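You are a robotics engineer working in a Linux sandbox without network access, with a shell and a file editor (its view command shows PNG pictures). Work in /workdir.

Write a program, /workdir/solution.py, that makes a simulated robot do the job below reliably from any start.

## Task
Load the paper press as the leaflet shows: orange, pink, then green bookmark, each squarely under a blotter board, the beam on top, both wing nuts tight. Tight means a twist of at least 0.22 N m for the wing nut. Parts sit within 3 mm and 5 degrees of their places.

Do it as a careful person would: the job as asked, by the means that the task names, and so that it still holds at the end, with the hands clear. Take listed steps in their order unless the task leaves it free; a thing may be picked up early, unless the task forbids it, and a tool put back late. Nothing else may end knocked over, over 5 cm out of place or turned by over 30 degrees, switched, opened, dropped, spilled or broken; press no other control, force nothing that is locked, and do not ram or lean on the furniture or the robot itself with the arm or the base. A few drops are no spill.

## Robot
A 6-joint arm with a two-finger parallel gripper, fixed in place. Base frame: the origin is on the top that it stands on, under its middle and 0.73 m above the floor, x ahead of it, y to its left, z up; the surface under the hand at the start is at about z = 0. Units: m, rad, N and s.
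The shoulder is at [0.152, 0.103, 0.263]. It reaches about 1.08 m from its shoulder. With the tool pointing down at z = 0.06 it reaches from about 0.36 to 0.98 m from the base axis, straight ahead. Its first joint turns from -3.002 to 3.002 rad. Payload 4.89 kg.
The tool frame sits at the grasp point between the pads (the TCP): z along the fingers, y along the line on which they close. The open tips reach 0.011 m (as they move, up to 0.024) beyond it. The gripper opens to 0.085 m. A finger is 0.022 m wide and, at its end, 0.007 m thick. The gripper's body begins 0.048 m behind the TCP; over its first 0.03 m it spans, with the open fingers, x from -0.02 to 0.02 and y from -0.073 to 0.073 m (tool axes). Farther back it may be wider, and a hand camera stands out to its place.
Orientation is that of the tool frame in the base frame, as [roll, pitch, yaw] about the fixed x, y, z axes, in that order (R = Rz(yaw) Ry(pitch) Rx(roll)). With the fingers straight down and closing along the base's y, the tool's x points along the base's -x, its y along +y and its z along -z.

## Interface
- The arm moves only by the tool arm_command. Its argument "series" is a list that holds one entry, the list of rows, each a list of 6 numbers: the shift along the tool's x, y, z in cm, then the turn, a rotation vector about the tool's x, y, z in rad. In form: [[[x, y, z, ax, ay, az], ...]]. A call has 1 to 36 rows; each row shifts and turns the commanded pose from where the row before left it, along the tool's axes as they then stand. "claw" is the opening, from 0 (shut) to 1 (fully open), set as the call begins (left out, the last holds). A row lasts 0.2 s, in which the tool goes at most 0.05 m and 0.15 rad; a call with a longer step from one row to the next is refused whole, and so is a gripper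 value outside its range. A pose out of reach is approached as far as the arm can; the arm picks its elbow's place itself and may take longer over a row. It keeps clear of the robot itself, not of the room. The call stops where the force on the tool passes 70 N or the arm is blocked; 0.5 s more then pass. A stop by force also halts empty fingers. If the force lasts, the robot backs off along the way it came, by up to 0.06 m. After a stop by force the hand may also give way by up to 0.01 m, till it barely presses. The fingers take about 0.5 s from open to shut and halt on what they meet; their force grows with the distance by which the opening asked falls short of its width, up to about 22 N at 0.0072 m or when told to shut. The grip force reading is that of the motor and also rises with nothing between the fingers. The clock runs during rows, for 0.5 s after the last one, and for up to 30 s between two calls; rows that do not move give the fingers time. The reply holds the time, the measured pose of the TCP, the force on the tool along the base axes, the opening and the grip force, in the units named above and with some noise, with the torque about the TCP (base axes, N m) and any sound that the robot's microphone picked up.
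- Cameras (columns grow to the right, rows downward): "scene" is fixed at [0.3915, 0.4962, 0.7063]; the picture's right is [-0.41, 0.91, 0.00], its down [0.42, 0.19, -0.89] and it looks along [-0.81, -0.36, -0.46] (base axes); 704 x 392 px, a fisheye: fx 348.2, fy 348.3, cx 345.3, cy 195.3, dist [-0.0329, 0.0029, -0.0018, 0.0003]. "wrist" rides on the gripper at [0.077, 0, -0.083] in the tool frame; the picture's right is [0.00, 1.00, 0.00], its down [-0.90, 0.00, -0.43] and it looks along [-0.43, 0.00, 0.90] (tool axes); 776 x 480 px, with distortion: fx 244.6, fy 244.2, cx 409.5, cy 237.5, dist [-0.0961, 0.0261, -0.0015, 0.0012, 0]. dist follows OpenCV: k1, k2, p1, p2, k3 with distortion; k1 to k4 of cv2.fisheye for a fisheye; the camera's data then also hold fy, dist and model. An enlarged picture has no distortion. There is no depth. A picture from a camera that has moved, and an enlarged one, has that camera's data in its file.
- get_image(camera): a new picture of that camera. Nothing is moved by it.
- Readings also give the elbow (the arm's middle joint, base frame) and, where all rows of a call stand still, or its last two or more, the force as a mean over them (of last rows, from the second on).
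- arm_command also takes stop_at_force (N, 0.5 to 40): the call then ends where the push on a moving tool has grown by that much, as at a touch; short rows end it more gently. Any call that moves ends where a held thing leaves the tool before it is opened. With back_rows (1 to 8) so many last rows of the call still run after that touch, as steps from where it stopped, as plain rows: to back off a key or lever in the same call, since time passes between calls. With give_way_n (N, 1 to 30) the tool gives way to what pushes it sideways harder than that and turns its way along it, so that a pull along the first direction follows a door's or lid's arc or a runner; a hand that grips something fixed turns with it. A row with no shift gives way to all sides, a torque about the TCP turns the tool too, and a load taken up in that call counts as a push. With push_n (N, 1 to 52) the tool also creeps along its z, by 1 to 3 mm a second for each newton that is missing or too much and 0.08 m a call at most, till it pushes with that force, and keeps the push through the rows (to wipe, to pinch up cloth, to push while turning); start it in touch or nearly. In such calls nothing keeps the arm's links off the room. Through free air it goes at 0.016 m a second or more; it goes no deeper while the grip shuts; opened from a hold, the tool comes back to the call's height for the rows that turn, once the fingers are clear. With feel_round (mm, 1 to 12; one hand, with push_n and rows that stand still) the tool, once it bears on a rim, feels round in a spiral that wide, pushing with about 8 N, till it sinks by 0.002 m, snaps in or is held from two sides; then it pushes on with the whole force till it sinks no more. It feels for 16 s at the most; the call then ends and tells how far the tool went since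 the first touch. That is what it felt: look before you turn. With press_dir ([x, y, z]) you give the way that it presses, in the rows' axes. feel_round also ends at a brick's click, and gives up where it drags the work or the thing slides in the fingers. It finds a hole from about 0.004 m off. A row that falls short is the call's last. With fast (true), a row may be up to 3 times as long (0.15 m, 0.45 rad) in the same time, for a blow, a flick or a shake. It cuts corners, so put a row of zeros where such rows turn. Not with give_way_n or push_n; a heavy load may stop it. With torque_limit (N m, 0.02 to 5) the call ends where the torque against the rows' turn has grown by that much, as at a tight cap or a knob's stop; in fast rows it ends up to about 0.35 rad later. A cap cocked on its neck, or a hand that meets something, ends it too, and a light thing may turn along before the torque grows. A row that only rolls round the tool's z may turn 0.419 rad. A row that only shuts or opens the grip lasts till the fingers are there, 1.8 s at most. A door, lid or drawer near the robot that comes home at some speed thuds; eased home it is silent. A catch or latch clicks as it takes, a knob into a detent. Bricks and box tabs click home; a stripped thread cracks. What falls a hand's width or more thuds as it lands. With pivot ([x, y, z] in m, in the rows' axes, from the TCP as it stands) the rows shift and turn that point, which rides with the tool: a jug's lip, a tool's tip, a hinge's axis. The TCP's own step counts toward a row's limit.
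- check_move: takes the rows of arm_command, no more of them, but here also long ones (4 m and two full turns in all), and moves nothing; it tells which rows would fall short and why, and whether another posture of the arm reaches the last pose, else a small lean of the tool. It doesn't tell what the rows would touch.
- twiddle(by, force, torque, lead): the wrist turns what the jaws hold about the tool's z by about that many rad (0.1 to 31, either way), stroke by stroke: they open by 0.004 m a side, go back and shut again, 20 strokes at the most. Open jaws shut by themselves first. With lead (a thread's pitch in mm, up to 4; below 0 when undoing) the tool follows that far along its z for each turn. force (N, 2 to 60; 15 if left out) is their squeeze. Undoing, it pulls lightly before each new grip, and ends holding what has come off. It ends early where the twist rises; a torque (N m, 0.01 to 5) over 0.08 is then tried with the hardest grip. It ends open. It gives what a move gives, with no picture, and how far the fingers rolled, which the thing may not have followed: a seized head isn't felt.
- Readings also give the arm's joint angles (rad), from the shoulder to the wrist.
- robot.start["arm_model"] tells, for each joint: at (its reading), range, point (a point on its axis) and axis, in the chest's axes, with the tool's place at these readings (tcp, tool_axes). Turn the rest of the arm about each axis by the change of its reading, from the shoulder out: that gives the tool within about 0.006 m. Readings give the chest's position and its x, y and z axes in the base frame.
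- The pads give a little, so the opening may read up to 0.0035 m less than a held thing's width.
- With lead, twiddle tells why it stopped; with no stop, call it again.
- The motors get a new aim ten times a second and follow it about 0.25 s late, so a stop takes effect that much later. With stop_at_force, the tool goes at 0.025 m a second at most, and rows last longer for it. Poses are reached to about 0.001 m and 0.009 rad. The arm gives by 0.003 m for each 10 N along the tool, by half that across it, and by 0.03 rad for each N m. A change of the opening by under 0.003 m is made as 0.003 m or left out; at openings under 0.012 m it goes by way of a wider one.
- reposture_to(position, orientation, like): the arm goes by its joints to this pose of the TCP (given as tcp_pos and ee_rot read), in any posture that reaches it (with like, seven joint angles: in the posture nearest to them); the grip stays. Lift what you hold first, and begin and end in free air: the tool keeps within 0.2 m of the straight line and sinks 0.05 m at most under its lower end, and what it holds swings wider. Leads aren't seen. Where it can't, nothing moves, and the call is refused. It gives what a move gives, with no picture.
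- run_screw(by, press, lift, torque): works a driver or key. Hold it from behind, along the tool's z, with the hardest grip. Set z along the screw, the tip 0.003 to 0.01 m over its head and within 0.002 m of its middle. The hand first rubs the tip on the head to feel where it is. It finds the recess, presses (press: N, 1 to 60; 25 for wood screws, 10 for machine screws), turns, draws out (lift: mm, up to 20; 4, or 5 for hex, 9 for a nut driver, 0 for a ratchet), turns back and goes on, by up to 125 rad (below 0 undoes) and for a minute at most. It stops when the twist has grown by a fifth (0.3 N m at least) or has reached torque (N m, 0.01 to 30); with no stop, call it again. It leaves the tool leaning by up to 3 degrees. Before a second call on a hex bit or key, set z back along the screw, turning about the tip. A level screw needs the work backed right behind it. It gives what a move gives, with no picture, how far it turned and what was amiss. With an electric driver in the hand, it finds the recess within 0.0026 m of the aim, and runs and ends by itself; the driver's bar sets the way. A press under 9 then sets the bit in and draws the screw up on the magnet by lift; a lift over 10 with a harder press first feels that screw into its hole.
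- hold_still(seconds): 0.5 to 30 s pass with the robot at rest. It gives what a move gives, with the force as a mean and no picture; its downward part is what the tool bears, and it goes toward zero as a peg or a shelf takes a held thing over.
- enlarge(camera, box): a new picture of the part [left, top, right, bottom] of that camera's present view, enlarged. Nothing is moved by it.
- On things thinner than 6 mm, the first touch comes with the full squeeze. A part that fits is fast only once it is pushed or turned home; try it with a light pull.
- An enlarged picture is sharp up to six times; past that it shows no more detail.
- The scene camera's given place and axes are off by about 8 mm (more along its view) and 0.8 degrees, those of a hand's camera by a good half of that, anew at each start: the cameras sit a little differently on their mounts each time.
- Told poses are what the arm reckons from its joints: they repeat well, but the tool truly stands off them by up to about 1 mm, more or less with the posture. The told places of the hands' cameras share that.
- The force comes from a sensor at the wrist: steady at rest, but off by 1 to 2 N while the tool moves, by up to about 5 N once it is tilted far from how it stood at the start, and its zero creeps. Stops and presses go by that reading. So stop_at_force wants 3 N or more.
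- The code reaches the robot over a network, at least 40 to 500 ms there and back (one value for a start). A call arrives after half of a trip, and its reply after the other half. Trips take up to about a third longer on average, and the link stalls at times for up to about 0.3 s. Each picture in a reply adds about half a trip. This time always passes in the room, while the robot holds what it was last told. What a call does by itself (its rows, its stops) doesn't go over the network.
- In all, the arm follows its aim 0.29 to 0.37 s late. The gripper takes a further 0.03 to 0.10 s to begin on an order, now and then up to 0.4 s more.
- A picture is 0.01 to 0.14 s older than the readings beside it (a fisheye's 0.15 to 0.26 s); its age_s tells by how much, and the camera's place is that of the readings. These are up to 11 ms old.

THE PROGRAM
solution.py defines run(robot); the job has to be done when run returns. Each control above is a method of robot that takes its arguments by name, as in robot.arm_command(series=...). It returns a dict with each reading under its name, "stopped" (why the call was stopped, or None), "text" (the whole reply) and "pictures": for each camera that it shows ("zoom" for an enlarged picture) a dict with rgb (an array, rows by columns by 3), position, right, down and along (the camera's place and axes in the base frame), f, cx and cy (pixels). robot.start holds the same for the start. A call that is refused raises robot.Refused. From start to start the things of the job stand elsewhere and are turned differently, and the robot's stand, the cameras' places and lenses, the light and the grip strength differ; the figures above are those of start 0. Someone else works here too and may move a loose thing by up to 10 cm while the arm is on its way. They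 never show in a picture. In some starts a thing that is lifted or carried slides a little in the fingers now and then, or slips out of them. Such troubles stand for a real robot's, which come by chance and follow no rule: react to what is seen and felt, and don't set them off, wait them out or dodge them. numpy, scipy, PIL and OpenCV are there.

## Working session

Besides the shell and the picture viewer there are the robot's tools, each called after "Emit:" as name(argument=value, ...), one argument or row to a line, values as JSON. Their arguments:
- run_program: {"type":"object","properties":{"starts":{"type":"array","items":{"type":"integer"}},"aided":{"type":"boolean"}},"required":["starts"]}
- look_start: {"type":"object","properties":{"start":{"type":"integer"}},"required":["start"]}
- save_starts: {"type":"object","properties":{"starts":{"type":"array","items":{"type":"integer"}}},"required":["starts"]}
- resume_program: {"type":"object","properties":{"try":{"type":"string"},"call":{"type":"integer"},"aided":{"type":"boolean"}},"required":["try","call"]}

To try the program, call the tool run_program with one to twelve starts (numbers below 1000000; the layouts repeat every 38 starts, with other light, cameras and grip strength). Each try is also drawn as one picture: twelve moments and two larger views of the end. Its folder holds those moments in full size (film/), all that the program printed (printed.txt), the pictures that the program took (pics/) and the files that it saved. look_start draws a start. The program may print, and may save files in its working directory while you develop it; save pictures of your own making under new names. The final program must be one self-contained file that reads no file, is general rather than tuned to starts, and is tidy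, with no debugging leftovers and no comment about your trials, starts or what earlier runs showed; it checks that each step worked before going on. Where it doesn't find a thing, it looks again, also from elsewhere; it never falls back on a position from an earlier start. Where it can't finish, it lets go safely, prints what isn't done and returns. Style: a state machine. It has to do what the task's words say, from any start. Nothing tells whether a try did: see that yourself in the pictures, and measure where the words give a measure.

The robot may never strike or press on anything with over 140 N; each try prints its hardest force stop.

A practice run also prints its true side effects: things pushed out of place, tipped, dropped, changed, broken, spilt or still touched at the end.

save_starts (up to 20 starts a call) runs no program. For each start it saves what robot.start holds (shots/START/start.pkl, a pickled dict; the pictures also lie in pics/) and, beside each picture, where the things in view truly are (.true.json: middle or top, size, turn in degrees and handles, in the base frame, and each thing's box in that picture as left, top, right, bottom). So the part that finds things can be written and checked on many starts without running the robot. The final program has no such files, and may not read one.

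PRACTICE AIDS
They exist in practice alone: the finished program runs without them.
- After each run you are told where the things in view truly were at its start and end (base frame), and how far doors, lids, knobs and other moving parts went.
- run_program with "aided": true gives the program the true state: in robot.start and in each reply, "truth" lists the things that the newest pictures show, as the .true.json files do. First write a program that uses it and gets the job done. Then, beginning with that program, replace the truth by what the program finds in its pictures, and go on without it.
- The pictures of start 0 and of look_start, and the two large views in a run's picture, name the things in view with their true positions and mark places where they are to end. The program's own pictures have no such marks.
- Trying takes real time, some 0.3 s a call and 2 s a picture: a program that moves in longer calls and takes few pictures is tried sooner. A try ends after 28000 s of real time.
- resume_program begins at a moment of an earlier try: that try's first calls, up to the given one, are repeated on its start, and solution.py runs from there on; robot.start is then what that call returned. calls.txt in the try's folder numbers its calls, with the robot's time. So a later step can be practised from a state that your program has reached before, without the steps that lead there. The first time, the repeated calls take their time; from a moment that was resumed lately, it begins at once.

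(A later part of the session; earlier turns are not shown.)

```bash
cd /workdir && ls && wc -l src/*.py && cat build.py && cat src/10_geom.py
```

```text
build.py
dev
pics
runs
shots
solution.py
src
start0
tab.py
  176 src/10_geom.py
  383 src/20_vision.py
  162 src/30_nuts.py
  192 src/40_arm.py
  107 src/50_plan.py
  712 src/60_job.py
 1732 total
"""build.py [extra.py ...] [RUN:call] : solution.py = src/*.py (+ test drivers) (+ state to resume from)"""
import sys,glob,pickle,base64,zlib
s=''.join(open(f).read() for f in sorted(glob.glob('/workdir/src/*.py')))
for a in sys.argv[1:]:
    if ':' in a:
        run,call=a.split(':'); S=[x for x in pickle.load(open(f'/workdir/runs/{run}/states.pkl','rb')) if x[0]==int(call)][-1]
        print('resume',S[:2]); s+='\nimport pickle,base64,zlib\n_RESUME=pickle.loads(zlib.decompress(base64.b64decode(%r)))\n'%base64.b64encode(zlib.compress(pickle.dumps(S)))
for f in sys.argv[1:]:
    if ':' not in f: s+='\n\n'+open(f).read()
open('/workdir/solution.py','w').write(s)
compile(s,'solution.py','exec')
print(len(s.splitlines()),'lines')
import contextlib
import copy
import functools
import itertools

import cv2
import numpy as np

MM = 0.001
X, Y, Z = np.eye(3)

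# Sizes of the parts: length, width, thickness.  A flat part's frame sits in the middle
# of its top face, x along it.  A nut's frame sits under its hub, x along the wings.
SIZE = {
    "base": (0.250, 0.090, 0.030),
    "board": (0.226, 0.056, 0.008),
    "beam": (0.230, 0.044, 0.018),
    "beam rest": (0.240, 0.110, 0.008),
    "orange": (0.150, 0.050, 0.002),
    "pink": (0.150, 0.050, 0.002),
    "green": (0.150, 0.050, 0.002),
}
BOOKMARKS = ("orange", "pink", "green")
NAMES = {"board": "blotter board", "beam": "beam", **{colour: f"{colour} bookmark" for colour in BOOKMARKS}}
STACK = ("orange", "board", "pink", "board", "green", "board", "beam")
OUTLINE = (0.152, 0.0503)       # the frame printed on each blotter
STUD_X, STUD_TOP, STUD_R, HOLE_R = 0.097, 0.062, 0.004, 0.005
STUDS = np.array([(STUD_X, 0, STUD_TOP), (-STUD_X, 0, STUD_TOP)])
RAIL_TOP = 0.016
HUB_R, HUB_H = 0.009, 0.011
WING_T = 0.0038
WING = MM * np.array([(6.0, 2.2), (13.0, 3.1), (20.0, 11.6), (20.5, 13.0), (20.5, 17.5), (20.2, 19.5),
                      (19.0, 21.2), (17.0, 22.0), (14.0, 22.0), (12.5, 21.5), (11.3, 20.5), (6.0, 10.5)])
NUT_MIDDLE = np.array([0, 0, 0.0105])
PITCH, LEAD_IN = 0.00125, 0.007         # a nut drops that far over its stud before the thread takes

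FULL_OPENING = 0.085
WRIST_BACK = 0.242              # from the TCP back to the wrist's middle
CLEAR_HEIGHT = 0.13             # the TCP's height at which a held part passes over the studs
STILL = [0.0] * 6


# ---------------------------------------------------------------- geometry

def turn(rotvec):
    return cv2.Rodrigues(np.asarray(rotvec, float))[0]


def rotvec_of(rotation):
    return cv2.Rodrigues(np.ascontiguousarray(rotation))[0].ravel()


def pose(position=(0, 0, 0), rotation=None):
    frame = np.eye(4)
    frame[:3, 3] = position
    if rotation is not None:
        frame[:3, :3] = rotation
    return frame


def flat_pose(position, yaw):
    return pose(position, turn(Z * yaw))


def inverse(frame):
    return pose(-frame[:3, :3].T @ frame[:3, 3], frame[:3, :3].T)


def apply(frame, points):
    return np.asarray(points) @ frame[:3, :3].T + frame[:3, 3]


def shifted(frame, offset):
    return pose(frame[:3, 3] + offset, frame[:3, :3])


def nudged(frame, change):
    """The frame after a small shift and turn along its own axes."""
    return frame @ pose(change[:3], turn(change[3:]))


def change_between(a, b):
    """The shift and turn along a's axes that lead to b."""
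    step = inverse(a) @ b
    return np.concatenate([step[:3, 3], rotvec_of(step[:3, :3])])


def unit(vector):
    return vector / (np.linalg.norm(vector, axis=-1, keepdims=True) + 1e-12)


def rays_at(angles):
    return np.stack([np.cos(angles), np.sin(angles), 0 * angles], 1)


def wrap(angle, period=2 * np.pi):
    return (angle + period / 2) % period - period / 2


def yaw_of(frame):
    return np.arctan2(frame[1, 0], frame[0, 0])


def tilt_of(frame):
    return np.arccos(np.clip(frame[2, 2], -1, 1))


def apart(a, b):
    """Distance between two frames, seen from above."""
    return np.linalg.norm(a[:2, 3] - b[:2, 3])


def is_near(a, b, distance):
    """Whether two points are that near to each other, seen from above."""
    return np.linalg.norm(a[:2] - b[:2]) < distance


def same_way_round(frame, way=Y):
    """The parts look alike end for end; this is the frame whose x runs nearer to that way."""
    return frame if frame[:3, 0] @ way >= 0 else frame @ flat_pose((0, 0, 0), np.pi)


def rotation_between(a, b):
    """The shortest turn that takes direction a to direction b."""
    axis = np.cross(a, b)
    return turn(unit(axis) * np.arctan2(np.linalg.norm(axis), a @ b))


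def pointing_down(yaw, lean=0.0):
    """Tool axes with x (the camera's side) toward yaw; lean > 0 lowers the camera."""
    return turn(Z * yaw) @ np.diag([1.0, -1.0, -1.0]) @ turn(-Y * lean)


def box_corners(low, high):
    return np.array([(x, y, z) for x in (low[0], high[0]) for y in (low[1], high[1])
                     for z in (low[2], high[2])])


def part_box(kind):
    length, width, thickness = SIZE[kind]
    return (-length / 2, -width / 2, -thickness), (length / 2, width / 2, 0.0)


def around(frame, kind, margin):
    """The corners of a box that holds a flat part with a margin."""
    low, high = part_box(kind)
    return apply(frame, box_corners(np.subtract(low, (margin, margin, 0)), np.add(high, (margin, margin, 0))))


def stack_height(layers):
    return sum(SIZE[kind][2] for kind in STACK[:layers])


def gap_under(nut):
    """The room between the beam and a nut on its stud, given in the frame of the press."""
    return nut[2, 3] - stack_height(len(STACK))


def finger_reach(opening):
    """How far the fingertips stand beyond the TCP; they swing on an arc."""
    return np.sqrt(0.05715 ** 2 - (opening / 2 - 0.0049) ** 2) - 0.0326


def hand_boxes(opening):
    """The gripper as boxes (low corner, high corner) in the tool frame, pads first."""
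    tip, inner = finger_reach(opening), opening / 2
    one_side = [((-0.011, inner, tip - 0.038), (0.011, inner + 0.0075, tip)),
                ((-0.008, inner, tip - 0.038), (0.008, inner + 0.016, tip - 0.020)),
                ((-0.014, inner, tip - 0.058), (0.014, inner + 0.032, tip - 0.038)),
                ((-0.020, 0.005, -0.080), (0.020, inner + 0.014, tip - 0.038)),
                ((-0.014, 0.020, -0.095), (0.014, max(0.069, inner + 0.032), tip - 0.058))]
    boxes = []
    for low, high in one_side:
        boxes += [(low, high), ((low[0], -high[1], low[2]), (high[0], -low[1], high[2]))]
    return boxes + [((-0.031, -0.040, -0.100), (0.031, 0.040, -0.062)),
                    ((-0.038, -0.040, -0.150), (0.038, 0.040, -0.100))]
```

```bash
cd /workdir && cat src/20_vision.py
```

```text
# ---------------------------------------------------------------- pictures

class Camera:
    """What is learnt about the hand camera: its error on the mount, its colour cast,
    and the offset of its told places from the tool's readings."""

    def __init__(self):
        self.mount, self.cast, self.offset = np.zeros(6), np.zeros(3), np.zeros(3)
        self.terms, self.gaps = 0.2 * np.eye(5)[:2], np.zeros(2)

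    def compare(self, position, tool):
        """Takes note of a told place; gives how far the tool has crept since its reading."""
        self.terms = np.vstack([self.terms, np.hstack([np.eye(3)[:, :2], tool[:3, :3]])])
        self.gaps = np.append(self.gaps, position - tool[:3, 3])
        solution = np.linalg.lstsq(self.terms, self.gaps, rcond=None)[0]
        self.offset[:2] = solution[:2]
        return self.gaps[-3:] - self.terms[-3:] @ solution


class View:
    """One picture of the hand camera, with the tool's pose when it was taken."""

    def __init__(self, picture, camera, tool, opening):
        self.camera, self.tool = camera, tool
        self.rgb = np.asarray(picture["rgb"], np.float32)
        left, _, right = np.linalg.svd(np.array([picture[k] for k in ("right", "down", "along")]).T)
        self.told = pose(picture["position"], left @ right)
        self.focal = np.array([picture["f"], picture.get("fy", picture["f"])], float)
        self.centre = np.array([picture["cx"], picture["cy"]], float) - 0.5
        self.dist = picture.get("dist")
        self.hidden = np.zeros(self.rgb.shape[:2], np.uint8)
        for low, high in hand_boxes(opening)[:-1]:
            self.hide(apply(tool, box_corners(low, high)))

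    @property
    def frame(self):
        return nudged(shifted(self.told, -self.camera.offset), self.camera.mount)

    def project(self, points):
        local = apply(inverse(self.frame), points)
        xy = np.clip(local[..., :2] / np.maximum(local[..., 2:], 1e-3), -4, 4)
        if self.dist is not None:
            k1, k2, p1, p2, k3 = self.dist
            x, y = xy[..., 0], xy[..., 1]
            r2 = x * x + y * y
            gain = 1 + r2 * (k1 + r2 * (k2 + r2 * k3))
            xy = np.stack([x * gain + 2 * p1 * x * y + p2 * (r2 + 2 * x * x),
                           y * gain + p1 * (r2 + 2 * y * y) + 2 * p2 * x * y], -1)
        return xy * self.focal + self.centre

    def sample(self, image, pixels):
        grid = np.asarray(pixels, np.float32).reshape(len(pixels), -1, 2)
        values = cv2.remap(image, grid, None, cv2.INTER_LINEAR, borderMode=cv2.BORDER_REPLICATE)
        return values.reshape(pixels.shape[:-1] + image.shape[2:])

    def hide(self, points):
        """Marks what a convex body covers in the picture."""
        blends = np.linspace(0, 1, 5)[:, None, None, None]
        points = (points[:, None] * blends + points[None] * (1 - blends)).reshape(-1, 3)
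        hull = cv2.convexHull(np.round(self.project(points)).astype(np.int32))
        cv2.fillConvexPoly(self.hidden, hull, 1)
        cv2.polylines(self.hidden, [hull], True, 1, 5)

    def sees(self, pixels, margin=3):
        height, width = self.hidden.shape
        inside = ((pixels >= margin) & (pixels <= (width - 1 - margin, height - 1 - margin))).all(-1)
        index = np.clip(np.round(pixels), 0, (width - 1, height - 1)).astype(int)
        return inside & (self.hidden[index[..., 1], index[..., 0]] == 0)

    def colour(self, rgb):
        """Logarithmic colour without the camera's cast."""
        return np.log(rgb + 8) - self.camera.cast

    def from_above(self, middle, half, height, step):
        """The plane at that height, redrawn as a map: colours, what is seen, the points."""
        xs, ys = (np.arange(c - h, c + h, step) for c, h in zip(middle[:2], np.broadcast_to(half, 2)))
        points = np.stack([*np.meshgrid(xs, ys), np.full((len(ys), len(xs)), height)], -1)
        pixels = self.project(points)
        blur = 0.45 * step * self.focal[0] / max(self.frame[2, 3] - height, 0.05)
        smooth = cv2.GaussianBlur(self.rgb, (0, 0), max(blur, 0.5))
        return self.sample(smooth, pixels), self.sees(pixels), points


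# ---------------------------------------------------------------- edge models

STEP, LINE = 0, 1


class Edges:
    """Points on a flat part's edges, each with the way off the part's face, its sort
    (a step in colour or a printed line) and the side or hole that it belongs to."""

    def __init__(self):
        self.rows, self.groups = [], 0

    def add(self, points, ways, sort, span):
        for point, way in zip(points, ways):
            self.rows.append((*point, *way, sort, span, self.groups))
        self.groups += 1
        table = np.array(self.rows)
        self.points, self.ways = table[:, :3], table[:, 3:6]
        self.sort, self.span, self.group = table[:, 6], table[:, 7], table[:, 8].astype(int)
        return self

    def rectangle(self, length, width, sort=STEP):
        for way, along, reach, run, count in ((Y, X, width, length, 22), (X, Y, length, width, 10)):
            steps = np.linspace(-1, 1, count)[:, None] * (run / 2 - 0.005)
            for side in (-1, 1):
                self.add(side * way * reach / 2 + steps * along, [side * way] * count, sort, 1.8)
        return self

    def circles(self, x, y, z, radius, outward):
        rays = rays_at(np.arange(12) * np.pi / 6)
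        for side in (-1, 1):
            self.add((side * x, y, z) + radius * rays, rays if outward else -rays, STEP, 0.4)
        return self

    def seen_in(self, view, frame):
        """The points, their pixels, the normals there and the pixels for each mm."""
        world, ways = apply(frame, self.points), self.ways @ frame[:3, :3].T
        pixels = view.project(world)
        along = view.project(world + MM * np.cross(frame[:3, 2], ways)) - pixels
        across = view.project(world + MM * ways) - pixels
        normals = unit(along[:, ::-1] * (1, -1))
        scale = (across * normals).sum(1)
        return (self.points, pixels, normals * np.sign(scale)[:, None], np.abs(scale) + 1e-6,
                along * self.span[:, None], self.sort, self.group)


MODEL = {kind: Edges().rectangle(*SIZE[kind][:2]) for kind in SIZE}
MODEL["base"] = Edges().rectangle(0.2484, 0.0886).rectangle(*OUTLINE, LINE)     # its edges are rounded
MODEL["board"].rectangle(*OUTLINE, LINE).circles(STUD_X, 0, 0, HOLE_R, False)
MODEL["beam"].circles(STUD_X, 0, 0, HOLE_R, False)
MODEL["outline"] = Edges().rectangle(*OUTLINE, LINE)


class PressEdges(Edges):
    """The base's rim, as far as a stack of that height leaves it in sight, and the tops of the studs."""

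    def __init__(self, height):
        super().__init__()
        self.height = height
        self.rectangle(0.2484, 0.0886).circles(STUD_X, 0, STUD_TOP, 0.00305, True)

    def seen_in(self, view, frame):
        eye = apply(inverse(frame), view.frame[:3, 3])
        hidden = np.zeros(len(self.points), bool)
        for z in np.linspace(0, self.height, 6):
            passing = self.points + (eye - self.points) * z / eye[2]
            hidden |= (np.abs(passing[:, :2]) < (0.117, 0.031 if z < 0.032 else 0.025)).all(1)
        hidden &= self.points[:, 2] == 0
        return tuple(column[~hidden] for column in super().seen_in(view, frame))


class Matches:
    """Where the edges of a model are found in one picture, within reach (mm) of a pose."""

    def __init__(self, view, model, frame, reach):
        self.view = view
        self.points, pixels, self.normals, self.scale, along, sort, self.group = model.seen_in(view, frame)
        self.visible = view.sees(pixels)
        window = np.maximum(reach * self.scale, 1.5)
        limit = np.ceil(window[self.visible].max(initial=2)) + 8
        steps = np.arange(-limit, limit + 0.1, 0.5)
        grid = (pixels[:, None, None] + steps[:, None, None] * self.normals[:, None, None]
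                + np.linspace(-1, 1, 5)[:, None] * along[:, None, None])
        profile = view.sample(view.rgb, grid).mean(2)
        profile = cv2.GaussianBlur(profile, (9, 1), 1.5)
        light = profile.mean(2)
        slope = np.gradient(profile, axis=1) * 2
        change = np.sqrt(slope.mean(2) ** 2 + 5 * slope.var(2))
        side = int(np.clip(2.4 * np.median(self.scale), 4, 10))
        valley = np.minimum(np.roll(light, side, 1), np.roll(light, -side, 1)) - light
        is_line = (sort == LINE)[:, None]
        response = np.where(is_line, -light, change)
        strength = np.where(is_line, valley / 2, change)
        peak = (response >= np.roll(response, 1, 1)) & (response > np.roll(response, -1, 1))
        strength = np.where(peak & (np.abs(steps) <= window[:, None]), strength, 0)
        floor = 0.8 + 0.008 * light[:, len(steps) // 2]
        share = np.where(is_line, 0.8, 0.45)
        good = strength >= np.maximum(share * strength.max(1, keepdims=True), floor[:, None])
        first = np.clip(good.argmax(1), 1, len(steps) - 2)
        a, b, c = (response[np.arange(len(first)), first + k] for k in (-1, 0, 1))
        offset = steps[first] + 0.25 * (a - c) / np.minimum(a - 2 * b + c, -1e-6)
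        self.found = self.visible & good.any(1)
        self.targets = pixels + np.where(self.found, offset, 0)[:, None] * self.normals

    def errors(self, frame):
        """How far each edge point lies off its find, in pixels."""
        return ((self.view.project(apply(frame, self.points)) - self.targets) * self.normals).sum(1)

    def agree(self, frame, tolerance=0.5):
        return self.found & (np.abs(self.errors(frame)) < np.maximum(tolerance * self.scale, 0.9))


def robust_solve(errors_of, spreads, softness, rounds=4):
    """Parameters that make the errors small.  spreads tell how far each may stray from 0;
    errors well beyond softness count as outliers."""
    spreads = np.asarray(spreads, float)
    x, free = np.zeros(len(spreads)), np.flatnonzero(spreads)
    errors = errors_of(x)
    jacobian = np.stack([(errors_of(1e-5 * np.eye(len(x))[i]) - errors) / 1e-5 for i in free], 1)
    for _ in range(rounds):
        weights = 1 / (1 + (errors / softness) ** 2) ** 2
        normal = jacobian.T @ (jacobian * weights[:, None]) + np.diag(spreads[free] ** -2.0)
        x[free] -= np.linalg.solve(normal, jacobian.T @ (weights * errors) + x[free] / spreads[free] ** 2)
        errors = errors_of(x)
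    return x


LYING = (0.02, 0.02, 0, 0, 0, 0.2)              # slides and turns in its plane only
LEVEL = (0.02, 0.02, 0.01, 0, 0, 0.2)           # and may lie higher or lower
FREE = (0.02, 0.02, 0.01, 0.1, 0.1, 0.2)
HELD = (0.02, 0.005, 0.01, 0.005, 0.1, 0.05)    # the pads leave it little room to roll


class Fit:
    """A model laid on the pictures, with the share of its edges that they bear out."""

    def __init__(self, views, model, frame, freedom, reaches=(5, 3, 1.5, 1)):
        for reach in reaches:
            matches = [Matches(view, model, frame, reach) for view in views]
            softness = np.concatenate([np.maximum(0.5 * reach * m.scale, 0.7)[m.found] for m in matches])
            if len(softness) < 12:
                break
            frame = nudged(frame, robust_solve(
                lambda x: np.concatenate([m.errors(nudged(frame, x))[m.found] for m in matches]),
                freedom, softness))
        self.frame = frame
        self.matches = [Matches(view, model, frame, 1.2) for view in views]
        visible = np.concatenate([m.visible for m in self.matches])
        agree = np.concatenate([m.agree(frame) for m in self.matches])
        group = np.concatenate([m.group for m in self.matches])
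        self.seen = visible.mean() if len(visible) else 0.0
        self.score = agree.sum() / max(visible.sum(), 1)
        counts = np.bincount(group, visible)
        shares = np.bincount(group, agree) / np.maximum(counts, 1)
        self.sides, self.rim = shares[counts > 4], shares[:4][counts[:4] > 4]


# ---------------------------------------------------------------- finding flat parts

def edge_field(rgb, seen):
    """Edge strength (0 to 1) times the doubled direction of the edge, as two planes."""
    colour = np.log(rgb + 12)
    colour = 3 * colour - 2 * colour.mean(2, keepdims=True)
    dx, dy = (cv2.Sobel(colour, cv2.CV_32F, i, 1 - i) / 8 for i in (1, 0))
    field = np.stack([(dx * dx - dy * dy).mean(2), (2 * dx * dy).mean(2)], -1)
    field /= (dx * dx + dy * dy).mean(2)[..., None] + 0.025 ** 2
    field *= cv2.erode(seen.astype(np.uint8), np.ones((3, 3)))[..., None]
    return cv2.GaussianBlur(field, (0, 0), 1.0)


def search(view, model, middle, half, height, count):
    """Likely poses of a part that lies flat at about that height, the best first."""
    step = 0.002
    rgb, seen, points = view.from_above(middle, np.add(half, 0.13), height, step)
    field = edge_field(rgb, seen)
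    size = [cv2.getOptimalDFTSize(n + 70) for n in seen.shape]
    spectrum = np.fft.fft2(field[..., 0] + 1j * field[..., 1], size)
    weight = 1 / np.sqrt(np.bincount(model.group))[model.group]
    best, best_yaw = np.full(seen.shape, -1.0), np.zeros(seen.shape)
    for yaw in np.radians(np.arange(0, 180, 2.5)):
        rotation = turn(Z * yaw)
        spots = np.round(model.points @ rotation.T / step).astype(int)
        ways = model.ways @ rotation.T
        pattern = np.zeros(size, np.complex64)
        np.add.at(pattern, (spots[:, 1], spots[:, 0]), weight * (ways[:, 0] + 1j * ways[:, 1]) ** 2)
        score = np.fft.ifft2(spectrum * np.fft.fft2(pattern).conj()).real[:seen.shape[0], :seen.shape[1]]
        best_yaw[score > best] = yaw
        best = np.maximum(best, score)
    best[(np.abs(points[..., :2] - middle[:2]) > half).any(-1)] = -1
    poses = []
    for _ in range(count):
        row, column = np.unravel_index(best.argmax(), best.shape)
        poses.append(flat_pose(points[row, column], best_yaw[row, column]))
        cv2.circle(best, (int(column), int(row)), 5, -1, -1)
    return poses


def bookmark_kind(colours):
    """The bookmark that most of these logarithmic colours speak for, or None."""
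    red, green, blue = colours.T
    votes = {"green": (green - red > 0.08) & (green - blue > 0.025),
             "pink": (red - green > 0.06) & (blue - green > 0.04),
             "orange": (red - green > -0.02) & (red - blue > 0.35) & (green - blue > 0.15)}
    kind = max(votes, key=lambda name: votes[name].sum())
    not_glaring = (colours.min(1) < np.log(205)).sum()
    return kind if votes[kind].sum() > max(0.4 * not_glaring, 3) else None


def face_colours(view, frame, xs, ys):
    """The colours that the picture shows at a grid of points on a part's top face."""
    pixels = view.project(apply(frame, [(x, y, 0) for x in xs for y in ys]))
    return view.colour(view.sample(view.rgb, pixels)[view.sees(pixels)])


def looks_like(kind, view, frame):
    """Whether the colours inside a fitted outline are those of that kind of part."""
    face = face_colours(view, frame, np.linspace(-0.068, 0.068, 15), np.linspace(-0.018, 0.018, 5))
    if len(face) < 15:
        return False
    if kind in BOOKMARKS:
        return bookmark_kind(face) == kind
    if kind in ("base", "board"):
        return np.median(face[:, 2] - face[:, 0]) > -0.15 and bookmark_kind(face) is None
    return kind != "beam" or np.median(face[:, 0] - face[:, 1]) > -0.03


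def has_holes(view, frame):
    """Whether the picture is dark where a board or the beam has its holes."""
    spots = np.array([-0.0015, 0, 0.0015])
    ends = [(face_colours(view, frame, x + spots, spots), face_colours(view, frame, x + spots, (-0.012, 0.012)))
            for x in (-STUD_X, STUD_X)]
    return all(np.median(hole) < np.median(wood) - 0.2 for hole, wood in ends if len(hole) and len(wood))


def convincing(kind, view, fit):
    if fit.seen < 0.5 or len(fit.rim) < 3 or not looks_like(kind, view, fit.frame):
        return False
    if kind in BOOKMARKS:
        return fit.score > 0.72 and fit.rim.min() > 0.3
    outlined = (fit.rim < 0.3).sum() <= 1 and (fit.score > 0.6 or fit.rim.mean() > 0.8)
    return outlined and (kind == "base" or has_holes(view, fit.frame) or (kind == "board" and fit.score > 0.78))


def fit_part(views, kind, seed):
    """A flat part fitted from a seed: level where that suits the pictures, else aslant."""
    level = Fit(views, MODEL[kind], seed, LEVEL)
    if level.score > 0.88 or kind == "base":
        return level
    aslant = Fit(views, MODEL[kind], level.frame, FREE, (8, 5, 5, 3, 1.5, 1))
    return aslant if aslant.score > level.score + 0.1 else level


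def find_parts(view, kind, middle, half, heights):
    """All parts of a kind that the picture shows around a place, the clearest first."""
    fits = [fit_part([view], kind, seed) for height in heights
            for seed in search(view, MODEL[kind], np.asarray(middle), half, height, 12)
            if looks_like(kind, view, seed)]
    distinct = []
    for fit in sorted(fits, key=lambda fit: -fit.score):
        if (convincing(kind, view, fit) and -0.006 < fit.frame[2, 3] < 0.11
                and all(apart(fit.frame, other) > 0.025 for other in distinct)):
            distinct.append(same_way_round(fit.frame))
    return distinct


def colour_cast(view, middle):
    """The camera's colour cast, taken from the grey top around a place."""
    rgb, seen, _ = view.from_above(middle, (0.3, 0.4), 0, 0.004)
    colour = np.log(rgb[seen] + 8)
    return np.median(colour - colour.mean(1, keepdims=True), 0)


def calibrate(camera, views, frame):
    """Finds the camera's error on its mount from pictures of the base's printed outline taken
    from several sides.  Gives the base's pose, or None where the pictures disagree."""
    matches, height = [], SIZE["base"][2]
    for view in views:
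        seeds = search(view, MODEL["base"], frame[:3, 3], 0.03, height, 4)
        seeds = [Fit([view], MODEL["base"], same_way_round(seed, frame[:3, 0]), FREE, (8, 5, 3)).frame
                 for seed in seeds]
        best = max((Fit([view], MODEL["outline"], seed, FREE, (3, 1.5, 1)) for seed in seeds),
                   key=lambda fit: fit.score)
        if best.score > 0.8 and best.seen > 0.8 and best.sides.min() > 0.5:
            matches += best.matches
    if len(matches) < len(views) - 1:
        return None
    spreads = np.array([0.02, 0.02, 0.03, 0.04, 0.04, 0.04, 0.1, 0.1, 0.0005, 0, 0, 0.5])
    for softness in (50, 10, 2, 1, 1):
        mount = camera.mount.copy()
        frame = pose((*frame[:2, 3], height), frame[:3, :3])

        def errors_of(x):
            camera.mount = mount + x[:6]
            return np.concatenate([m.errors(nudged(frame, x[6:]))[m.found] for m in matches])

        x = robust_solve(errors_of, spreads, softness)
        camera.mount, frame = mount + x[:6], nudged(frame, x[6:])
    return frame if all(m.agree(frame, 0.8).mean() > 0.7 for m in matches) else None
```

```bash
cd /workdir && cat src/30_nuts.py src/40_arm.py
```

```text
# ---------------------------------------------------------------- finding wing nuts

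def nut_pieces():
    """The corners of the nut's three convex pieces: the hub and the two wings."""
    angles = np.arange(28) * np.pi / 14
    hub = [(r * np.cos(a), r * np.sin(a), z) for a in angles for r, z in ((HUB_R, 0), (HUB_R - 0.0003, HUB_H))]
    wings = [[(side * x, y, z) for x, z in WING for y in (-WING_T / 2, WING_T / 2)] for side in (-1, 1)]
    return [np.array(piece) for piece in (hub, *wings)]


NUT_PIECES = nut_pieces()
NUT_POINTS = np.vstack(NUT_PIECES)


class NutOutline:
    """The edge model of a nut: its silhouette, which depends on the view."""

    @staticmethod
    def seen_in(view, frame):
        scale = view.focal[0] * MM / apply(inverse(view.frame), frame[:3, 3])[2]
        corners = [view.project(apply(frame, piece)).astype(np.float32) for piece in NUT_PIECES]
        orders = [cv2.convexHull(c, returnPoints=False).ravel() for c in corners]
        points, normals, groups = [], [], []
        for k, (piece, flat, order) in enumerate(zip(NUT_PIECES, corners, orders)):
            ring = np.append(order, order[0])
            runs = np.diff(flat[ring], axis=0)
            ends = np.append(0, np.cumsum(np.linalg.norm(runs, axis=1)))
            for at in np.arange(0.3 * scale, ends[-1], 1.2 * scale):
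                i = np.searchsorted(ends, at) - 1
                share = (at - ends[i]) / (ends[i + 1] - ends[i])
                pixel = flat[ring[i]] + share * runs[i]
                if all(cv2.pointPolygonTest(corners[j][orders[j]], tuple(map(float, pixel)), True) < -0.7 * scale
                       for j in range(3) if j != k):
                    normal = unit(runs[i][::-1] * (1, -1))
                    points.append(piece[ring[i]] * (1 - share) + piece[ring[i + 1]] * share)
                    normals.append(normal * np.sign(normal @ (pixel - flat.mean(0))))
                    groups.append(k)
        points, normals = np.array(points), np.array(normals)
        return (points, view.project(apply(frame, points)), normals, np.full(len(points), scale),
                0.3 * scale * normals[:, ::-1] * (1, -1), np.full(len(points), STEP), np.array(groups))


def nut_top():
    """The edges of an upright nut that show from above: the hub's rim, the hole, the wings' ridges."""
    model = Edges()
    for start in (35, 215):
        rays = rays_at(np.radians(start + np.linspace(0, 110, 8)))
        model.add(0.0089 * rays + HUB_H * Z, rays, STEP, 0.4)
    rays = rays_at(np.arange(14) * np.pi / 7)
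    model.add(0.0042 * rays + HUB_H * Z, -rays, STEP, 0.3)
    ridge = MM * np.array([(12.5, 21.5), (14, 22), (15.5, 22), (17, 22), (18.5, 21.4)])
    for end, side in itertools.product((-1, 1), repeat=2):
        model.add([(end * x, side * 0.0017, z) for x, z in ridge], [side * Y] * len(ridge), STEP, 0.5)
    return model


NUT_TOP = nut_top()


def brass_map(view, scale):
    """How much each pixel looks like a nut (0 to 1): brass, or a small glare beside brass.
    scale gives the pixels for each mm."""
    rgb = cv2.GaussianBlur(view.rgb, (0, 0), np.clip(0.2 * scale, 0.7, 1.3))
    red, green, blue = np.moveaxis(view.colour(rgb), -1, 0)
    yellow = np.minimum(2 * green - red - blue, 0.6 * (red - blue))
    brass = np.clip((yellow - 0.13) / 0.2, 0, 1) * np.clip((0.62 - (red - green)) / 0.08, 0, 1)
    brass[view.hidden > 0] = 0
    glare = np.clip((rgb[..., :2].min(2) - 228) / 12, 0, 1) * (rgb[..., 2] <= rgb[..., 0] + 4)
    count, labels, stats, _ = cv2.connectedComponentsWithStats((glare > 0).astype(np.uint8))
    beside = np.bincount(labels[cv2.dilate(brass, np.ones((7, 7))) > 0.3], minlength=count) > 0
    keep = beside & (stats[:, cv2.CC_STAT_AREA] < 520 * scale ** 2)
    return np.maximum(brass, glare * keep[labels]).astype(np.float32)


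def brass_spots(view, middle, half, height):
    """Places where the picture shows a patch of brass of about a nut's size, the best first."""
    scale = view.focal[0] * MM / (view.frame[2, 3] - height)
    _, seen, points = view.from_above(middle, half, height, 0.002)
    brass = cv2.GaussianBlur(brass_map(view, scale), (0, 0), max(scale, 0.5))
    patch = view.sample(brass, view.project(points)) * seen
    area, wider = (4 * cv2.boxFilter(patch, -1, (n, n), normalize=False) for n in (19, 33))      # in square mm
    density = cv2.GaussianBlur(patch, (0, 0), 5)
    merit = np.minimum(area, 400) - 1.5 * (wider - area)
    peaks = (density == cv2.dilate(density, np.ones((15, 15)))) & (area > 60) & (area < 750) & (merit > -150)
    return list(points[peaks][np.argsort(-merit[peaks])][:6])


class NutView:
    """A close picture reduced to the nut that lies nearest to a place."""

    def __init__(self, view, place):
        self.scale = view.focal[0] * MM / apply(inverse(view.frame), place)[2]
        brass = brass_map(view, self.scale)
        gap = np.ones((int(1.2 * self.scale) | 1,) * 2, np.uint8)
        joined = cv2.morphologyEx((brass > 0.5).astype(np.uint8), cv2.MORPH_CLOSE, gap)
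        _, labels, stats, centres = cv2.connectedComponentsWithStats(joined)
        away = np.linalg.norm(centres - view.project(place), axis=1) / self.scale
        area = stats[:, cv2.CC_STAT_AREA] / self.scale ** 2
        merit = np.where((area > 40) & (area < 1300), area.clip(0, 300) - 8 * away, -np.inf)
        merit[0] = -np.inf
        self.valid = np.isfinite(merit.max())
        best = merit.argmax()
        near = (np.linalg.norm(centres - centres[best], axis=1) < 18 * self.scale) & (area > 10) & (area < 1300)
        near[0] = False
        self.mask = near[labels].astype(np.uint8)
        self.view = copy.copy(view)
        self.view.rgb = np.dstack([200 * np.maximum(brass, cv2.erode(joined, np.ones((3, 3))))] * 3)
        self.shrink = min(1.0, 1.5 / self.scale)
        self.small, self.blind = (cv2.resize(m, None, fx=self.shrink, fy=self.shrink, interpolation=cv2.INTER_AREA) > 0
                                  for m in (self.mask, view.hidden))
        self.centre = np.argwhere(self.mask)[:, ::-1].mean(0) if self.valid else None

    def overlap(self, frame, centred=False):
        """The share of the silhouette of a nut at this pose that matches the picture."""
        drawn = np.zeros(self.small.shape, np.uint8)
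        pixels = self.view.project(apply(frame, NUT_POINTS))
        if centred:
            pixels += self.centre - self.view.project(apply(frame, NUT_MIDDLE))
        corners = np.round(((pixels + 0.5) * self.shrink - 0.5) * 16).astype(np.int32)
        for piece in np.split(corners, np.cumsum([len(p) for p in NUT_PIECES])[:-1]):
            cv2.fillConvexPoly(drawn, cv2.convexHull(piece), 1, shift=4)
        drawn = (drawn > 0) & ~self.blind
        return (drawn & self.small).sum() / max((drawn | self.small).sum(), 1)


NUT_FREE = (0.01, 0.01, 0.01, 0.4, 0.4, 0.4)
UPRIGHT = (0.01, 0.01, 0.01, 0, 0, 0.2)


def fit_nut(close, seeds, freedom=NUT_FREE, reaches=(4, 3, 2, 1.5, 1, 0.7)):
    """The best fit of a nut to close pictures from these seeds, or None."""
    views = [c.view for c in close]
    fits = [Fit(views, NutOutline, seed, freedom, reaches) for seed in seeds]
    for fit in fits:
        fit.overlap = np.mean([c.overlap(fit.frame) for c in close])
    best = max(fits, key=lambda fit: fit.score + fit.overlap)
    return best if best.score > 0.55 and best.overlap > 0.55 else None


def find_nut(views, place):
    """The pose of the nut that two or more close pictures show near a place, however it lies; or None."""
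    close = [c for c in (NutView(view, place) for view in views) if c.valid]
    if len(close) < 2:
        return None
    place = place + robust_solve(
        lambda x: np.concatenate([c.view.project(place + x) - c.centre for c in close]), [0.03] * 3, 1e4)

    def likeliest(attitudes, count):
        turns = [turn(Z * yaw) @ turn(X * np.radians(tilt)) @ turn(Z * np.radians(spin))
                 for tilt, spins in attitudes for spin in spins for yaw in np.radians(np.arange(0, 360, 15))]
        guesses = [pose(place - rotation @ NUT_MIDDLE, rotation) for rotation in turns]
        return sorted(guesses, key=lambda guess: sum(c.overlap(guess, centred=True) for c in close))[-count:]

    for guess in likeliest([(0, (0, 7.5))], 8)[::-2]:
        upright = Fit(views, NUT_TOP, guess, UPRIGHT, (3, 2, 1.5, 1, 0.7))
        if upright.score > 0.72:
            return upright.frame
    fit = fit_nut(close, likeliest([(0, [0]), (30, (0, 45, 90, 135)), (60, (0, 30, 60, 90, 120, 150)), (180, [0]),
                                    (90, (-45, -22, 0, 22, 45, 90)), (120, (-25, 0, 25, 90)), (150, (0, 90))], 8))
    return None if fit is None else fit.frame


# ---------------------------------------------------------------- the arm

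class Setback(Exception):
    """A step did not work out; the state machine decides what follows."""


def heading_and_swing(frame):
    """Splits a tool pose into the heading of its x and its lean away from straight down."""
    heading = np.arctan2(frame[1, 0] + frame[0, 1], frame[0, 0] - frame[1, 1])
    return heading, rotvec_of(pointing_down(heading).T @ frame[:3, :3])


class Arm:
    """Moves the tool, works the gripper and takes pictures with the hand camera."""

    def __init__(self, robot):
        self.robot, self.camera = robot, Camera()
        self.note(robot.start)
        self.aim = self.tool
        self.held = None        # the pose of a carried thing in the tool frame
        model = robot.start["arm_model"]
        self.post = np.array(model["point"][0][:2])
        self.shoulder_height = robot.start["chest position"][2]
        self.side_offset = np.dot(model["axis"][1], np.subtract(model["tcp"], model["point"][0]))
        self.roll_zero = 0.0
        self.roll_zero = self.roll - self.roll_at(self.tool)
        self.first_view = self.view_of(robot.start)

    def note(self, reply):
        roll, pitch, yaw = reply["ee_rot"]
        self.tool = pose(reply["tcp_pos"], turn(Z * yaw) @ turn(Y * pitch) @ turn(X * roll))
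        self.opening, self.squeeze = reply["gripper_width"], reply["grip_force"]
        self.force, self.torque = np.array(reply["ft_force"]), np.array(reply["wrist_torque"])
        self.roll, self.stopped, self.text = reply["joint angles"][-1], reply["stopped"], reply["text"]

    @property
    def holds(self):
        return self.squeeze > 3 and self.opening > 0.002

    @property
    def load(self):
        return self.tool @ self.held

    def roll_at(self, frame):
        """About where the last joint stands with the tool at this pose."""
        wrist = apply(frame, (0, 0, -WRIST_BACK))[:2] - self.post
        bearing = np.arctan2(wrist[1], wrist[0]) - np.arcsin(min(self.side_offset / np.linalg.norm(wrist), 1))
        return wrap(bearing - heading_and_swing(frame)[0] + self.roll_zero)

    def rows(self, start, target, step=0.045, turn_step=0.14):
        """Rows along a straight line; the tool turns the way round that its last joint allows."""
        (heading, swing), (last_heading, last_swing) = heading_and_swing(start), heading_and_swing(target)
        unrolled = self.roll_at(start) - self.roll_at(target)
        spin = unrolled + wrap(last_heading - heading - unrolled)
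        shift = target[:3, 3] - start[:3, 3]
        count = int(np.ceil(max(np.linalg.norm(shift) / step,
                                (abs(spin) + np.linalg.norm(last_swing - swing)) / turn_step, 1)))
        frames = [pose(start[:3, 3] + t * shift,
                       pointing_down(heading + t * spin) @ turn(swing + t * (last_swing - swing)))
                  for t in np.linspace(0, 1, count + 1)]
        return [change_between(a, b) for a, b in zip(frames, frames[1:])]

    def path(self, targets, *limits):
        return [row for a, b in zip((self.aim, *targets), targets) for row in self.rows(a, b, *limits)]

    @staticmethod
    def series(rows):
        return [np.round(np.multiply(rows, (100, 100, 100, 1, 1, 1)), 6).tolist()]

    def command(self, rows, opening=None, **options):
        """Runs rows (in m and rad); tells whether they ran to their end."""
        if opening is not None:
            options["claw"] = float(np.clip(opening / FULL_OPENING, 0, 1))
        for first in range(0, len(rows), 36):
            part = rows[first:first + 36]
            self.note(self.robot.arm_command(series=self.series(part), **options))
            for row in part:
                self.aim = nudged(self.aim, row)
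            # The joints settle in small steps, so small errors are only partly believed.
            shift, twist = np.split(change_between(self.aim, self.tool), 2)
            self.aim = nudged(self.aim, [*shift * (0.7 if np.linalg.norm(shift) < 0.0015 else 1),
                                         *twist * (0.25 if np.linalg.norm(twist) < 0.014 else 1)])
            if self.held is not None and (not self.holds or "left the tool" in self.text):
                raise Setback("the held part slipped out of the fingers")
            if self.stopped or "out of reach" in self.text:
                return False
        return True

    def go(self, *targets, step=0.045, **options):
        return self.command(self.path(targets, step) + [STILL], **options)

    def reaches(self, *targets):
        """Whether the arm can go through these poses, asked without moving."""
        return "fall short" not in self.robot.check_move(series=self.series(self.path(targets, 0.2, 0.4)))["text"]

    def is_at(self, target, tolerance):
        shift, twist = np.split(change_between(self.tool, target), 2)
        return np.linalg.norm(shift) < tolerance and np.linalg.norm(twist) < 0.007 + 3 * tolerance

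    def move(self, *targets, tolerance=0.003, slack=0.004, **options):
        """Goes through free air and corrects until the last pose is met; it may end off it by slack."""
        for _ in range(4):
            if not self.go(*targets, **options):
                if self.stopped:
                    raise Setback(self.stopped.split(";")[0])
                break
            targets = targets[-1:]
            if self.is_at(targets[0], tolerance):
                return
        if not self.is_at(targets[-1], slack):
            raise Setback("a pose was not reached")

    def travel(self, target, **options):
        """Goes up, across above the studs, and down to a pose."""
        height = max(CLEAR_HEIGHT, min(self.tool[2, 3], target[2, 3]))
        over = [self.within_reach(shifted(frame, Z * (height - frame[2, 3])))
                for frame in (self.tool, target) if frame[2, 3] < height - 0.005]
        self.move(*over, target, **options)

    def visit(self, target, opening=None):
        """Goes to a place to look from, or near it."""
        self.travel(self.within_reach(target), slack=0.12, opening=opening)

    def way_in(self, grip):
        """The poses by which the open hand comes to a grip: from above, then along its fingers."""
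        near = grip @ pose((0, 0, -0.04))
        return self.within_reach(shifted(near, 0.06 * Z)), near

    def can_come_to(self, grip):
        return abs(self.roll_at(grip)) < 2.95 and self.reaches(*self.way_in(grip), grip @ pose((0, 0, 0.001)))

    def come_to(self, grip, opening, short):
        """Goes most of the way to a grip."""
        above, near = self.way_in(grip)
        self.travel(above, opening=opening)
        self.move(near, grip @ pose((0, 0, -short)), step=0.03, tolerance=0.0008)

    def lift(self, height, force=9):
        """Raises a gripped thing gently, and no further if it is caught."""
        if self.feel(shifted(self.tool, height * Z), force, 0.005):
            raise Setback("the part is caught and cannot be lifted")

    def swing_toward(self, place):
        """Turns the arm round its post, which keeps the elbow off the robot's own mast."""
        offset = self.tool[:2, 3] - self.post
        self.move(shifted(self.tool, (*unit(place[:2] - self.post) * np.linalg.norm(offset) - offset, 0)))

    def feel(self, target, force=5.0, step=0.004):
        """Goes slowly toward a pose; tells whether something was touched on the way."""
        self.go(target, step=step, stop_at_force=force)
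        return bool(self.stopped)

    def roll_by(self, angle, step=0.4, **options):
        """Turns the tool about its own axis; tells whether it got all the way."""
        count = int(np.ceil(abs(angle) / step))
        return self.command([(0, 0, 0, 0, 0, angle / max(count, 1))] * count + [STILL], **options)

    def within_reach(self, frame):
        """The pose, moved in or out where the wrist would be too far from the post or too near."""
        wrist = apply(frame, (0, 0, -WRIST_BACK)) - (*self.post, self.shoulder_height)
        radius = np.linalg.norm(wrist[:2])
        farthest = 0.1 + np.sqrt(0.79 ** 2 - wrist[2] ** 2)
        return shifted(frame, unit(wrist * (1, 1, 0)) * (np.clip(radius, 0.295, farthest) - radius))

    def grip(self, opening):
        self.command([STILL] * 3, opening)

    def let_go(self, opening):
        self.held = None
        self.command([(0, 0, -0.0005, 0, 0, 0)])
        self.grip(opening)

    def view_of(self, reply):
        picture = reply["pictures"].get("zoom") or reply["pictures"]["wrist"]
        crept = self.camera.compare(picture["position"], self.tool)
        self.tool, self.aim = shifted(self.tool, crept), shifted(self.aim, crept)
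        return View(picture, self.camera, self.tool, self.opening)

    def look(self):
        return self.view_of(self.robot.get_image(camera="wrist"))

    def zoom(self, points):
        """An enlarged picture that holds these points."""
        then = self.first_view
        pixels = then.project(apply(then.tool @ inverse(self.tool), points))
        limit = np.array(then.rgb.shape[1::-1]) - 1
        low, high = np.clip(pixels.min(0) - 4, 0, limit - 80), np.clip(pixels.max(0) + 4, 80, limit)
        spare = np.maximum(80 - (high - low), 0) / 2
        box = np.concatenate([np.maximum(low - spare, 0), np.minimum(high + spare, limit)])
        return self.view_of(self.robot.enlarge(camera="wrist", box=[int(v) for v in box]))
```

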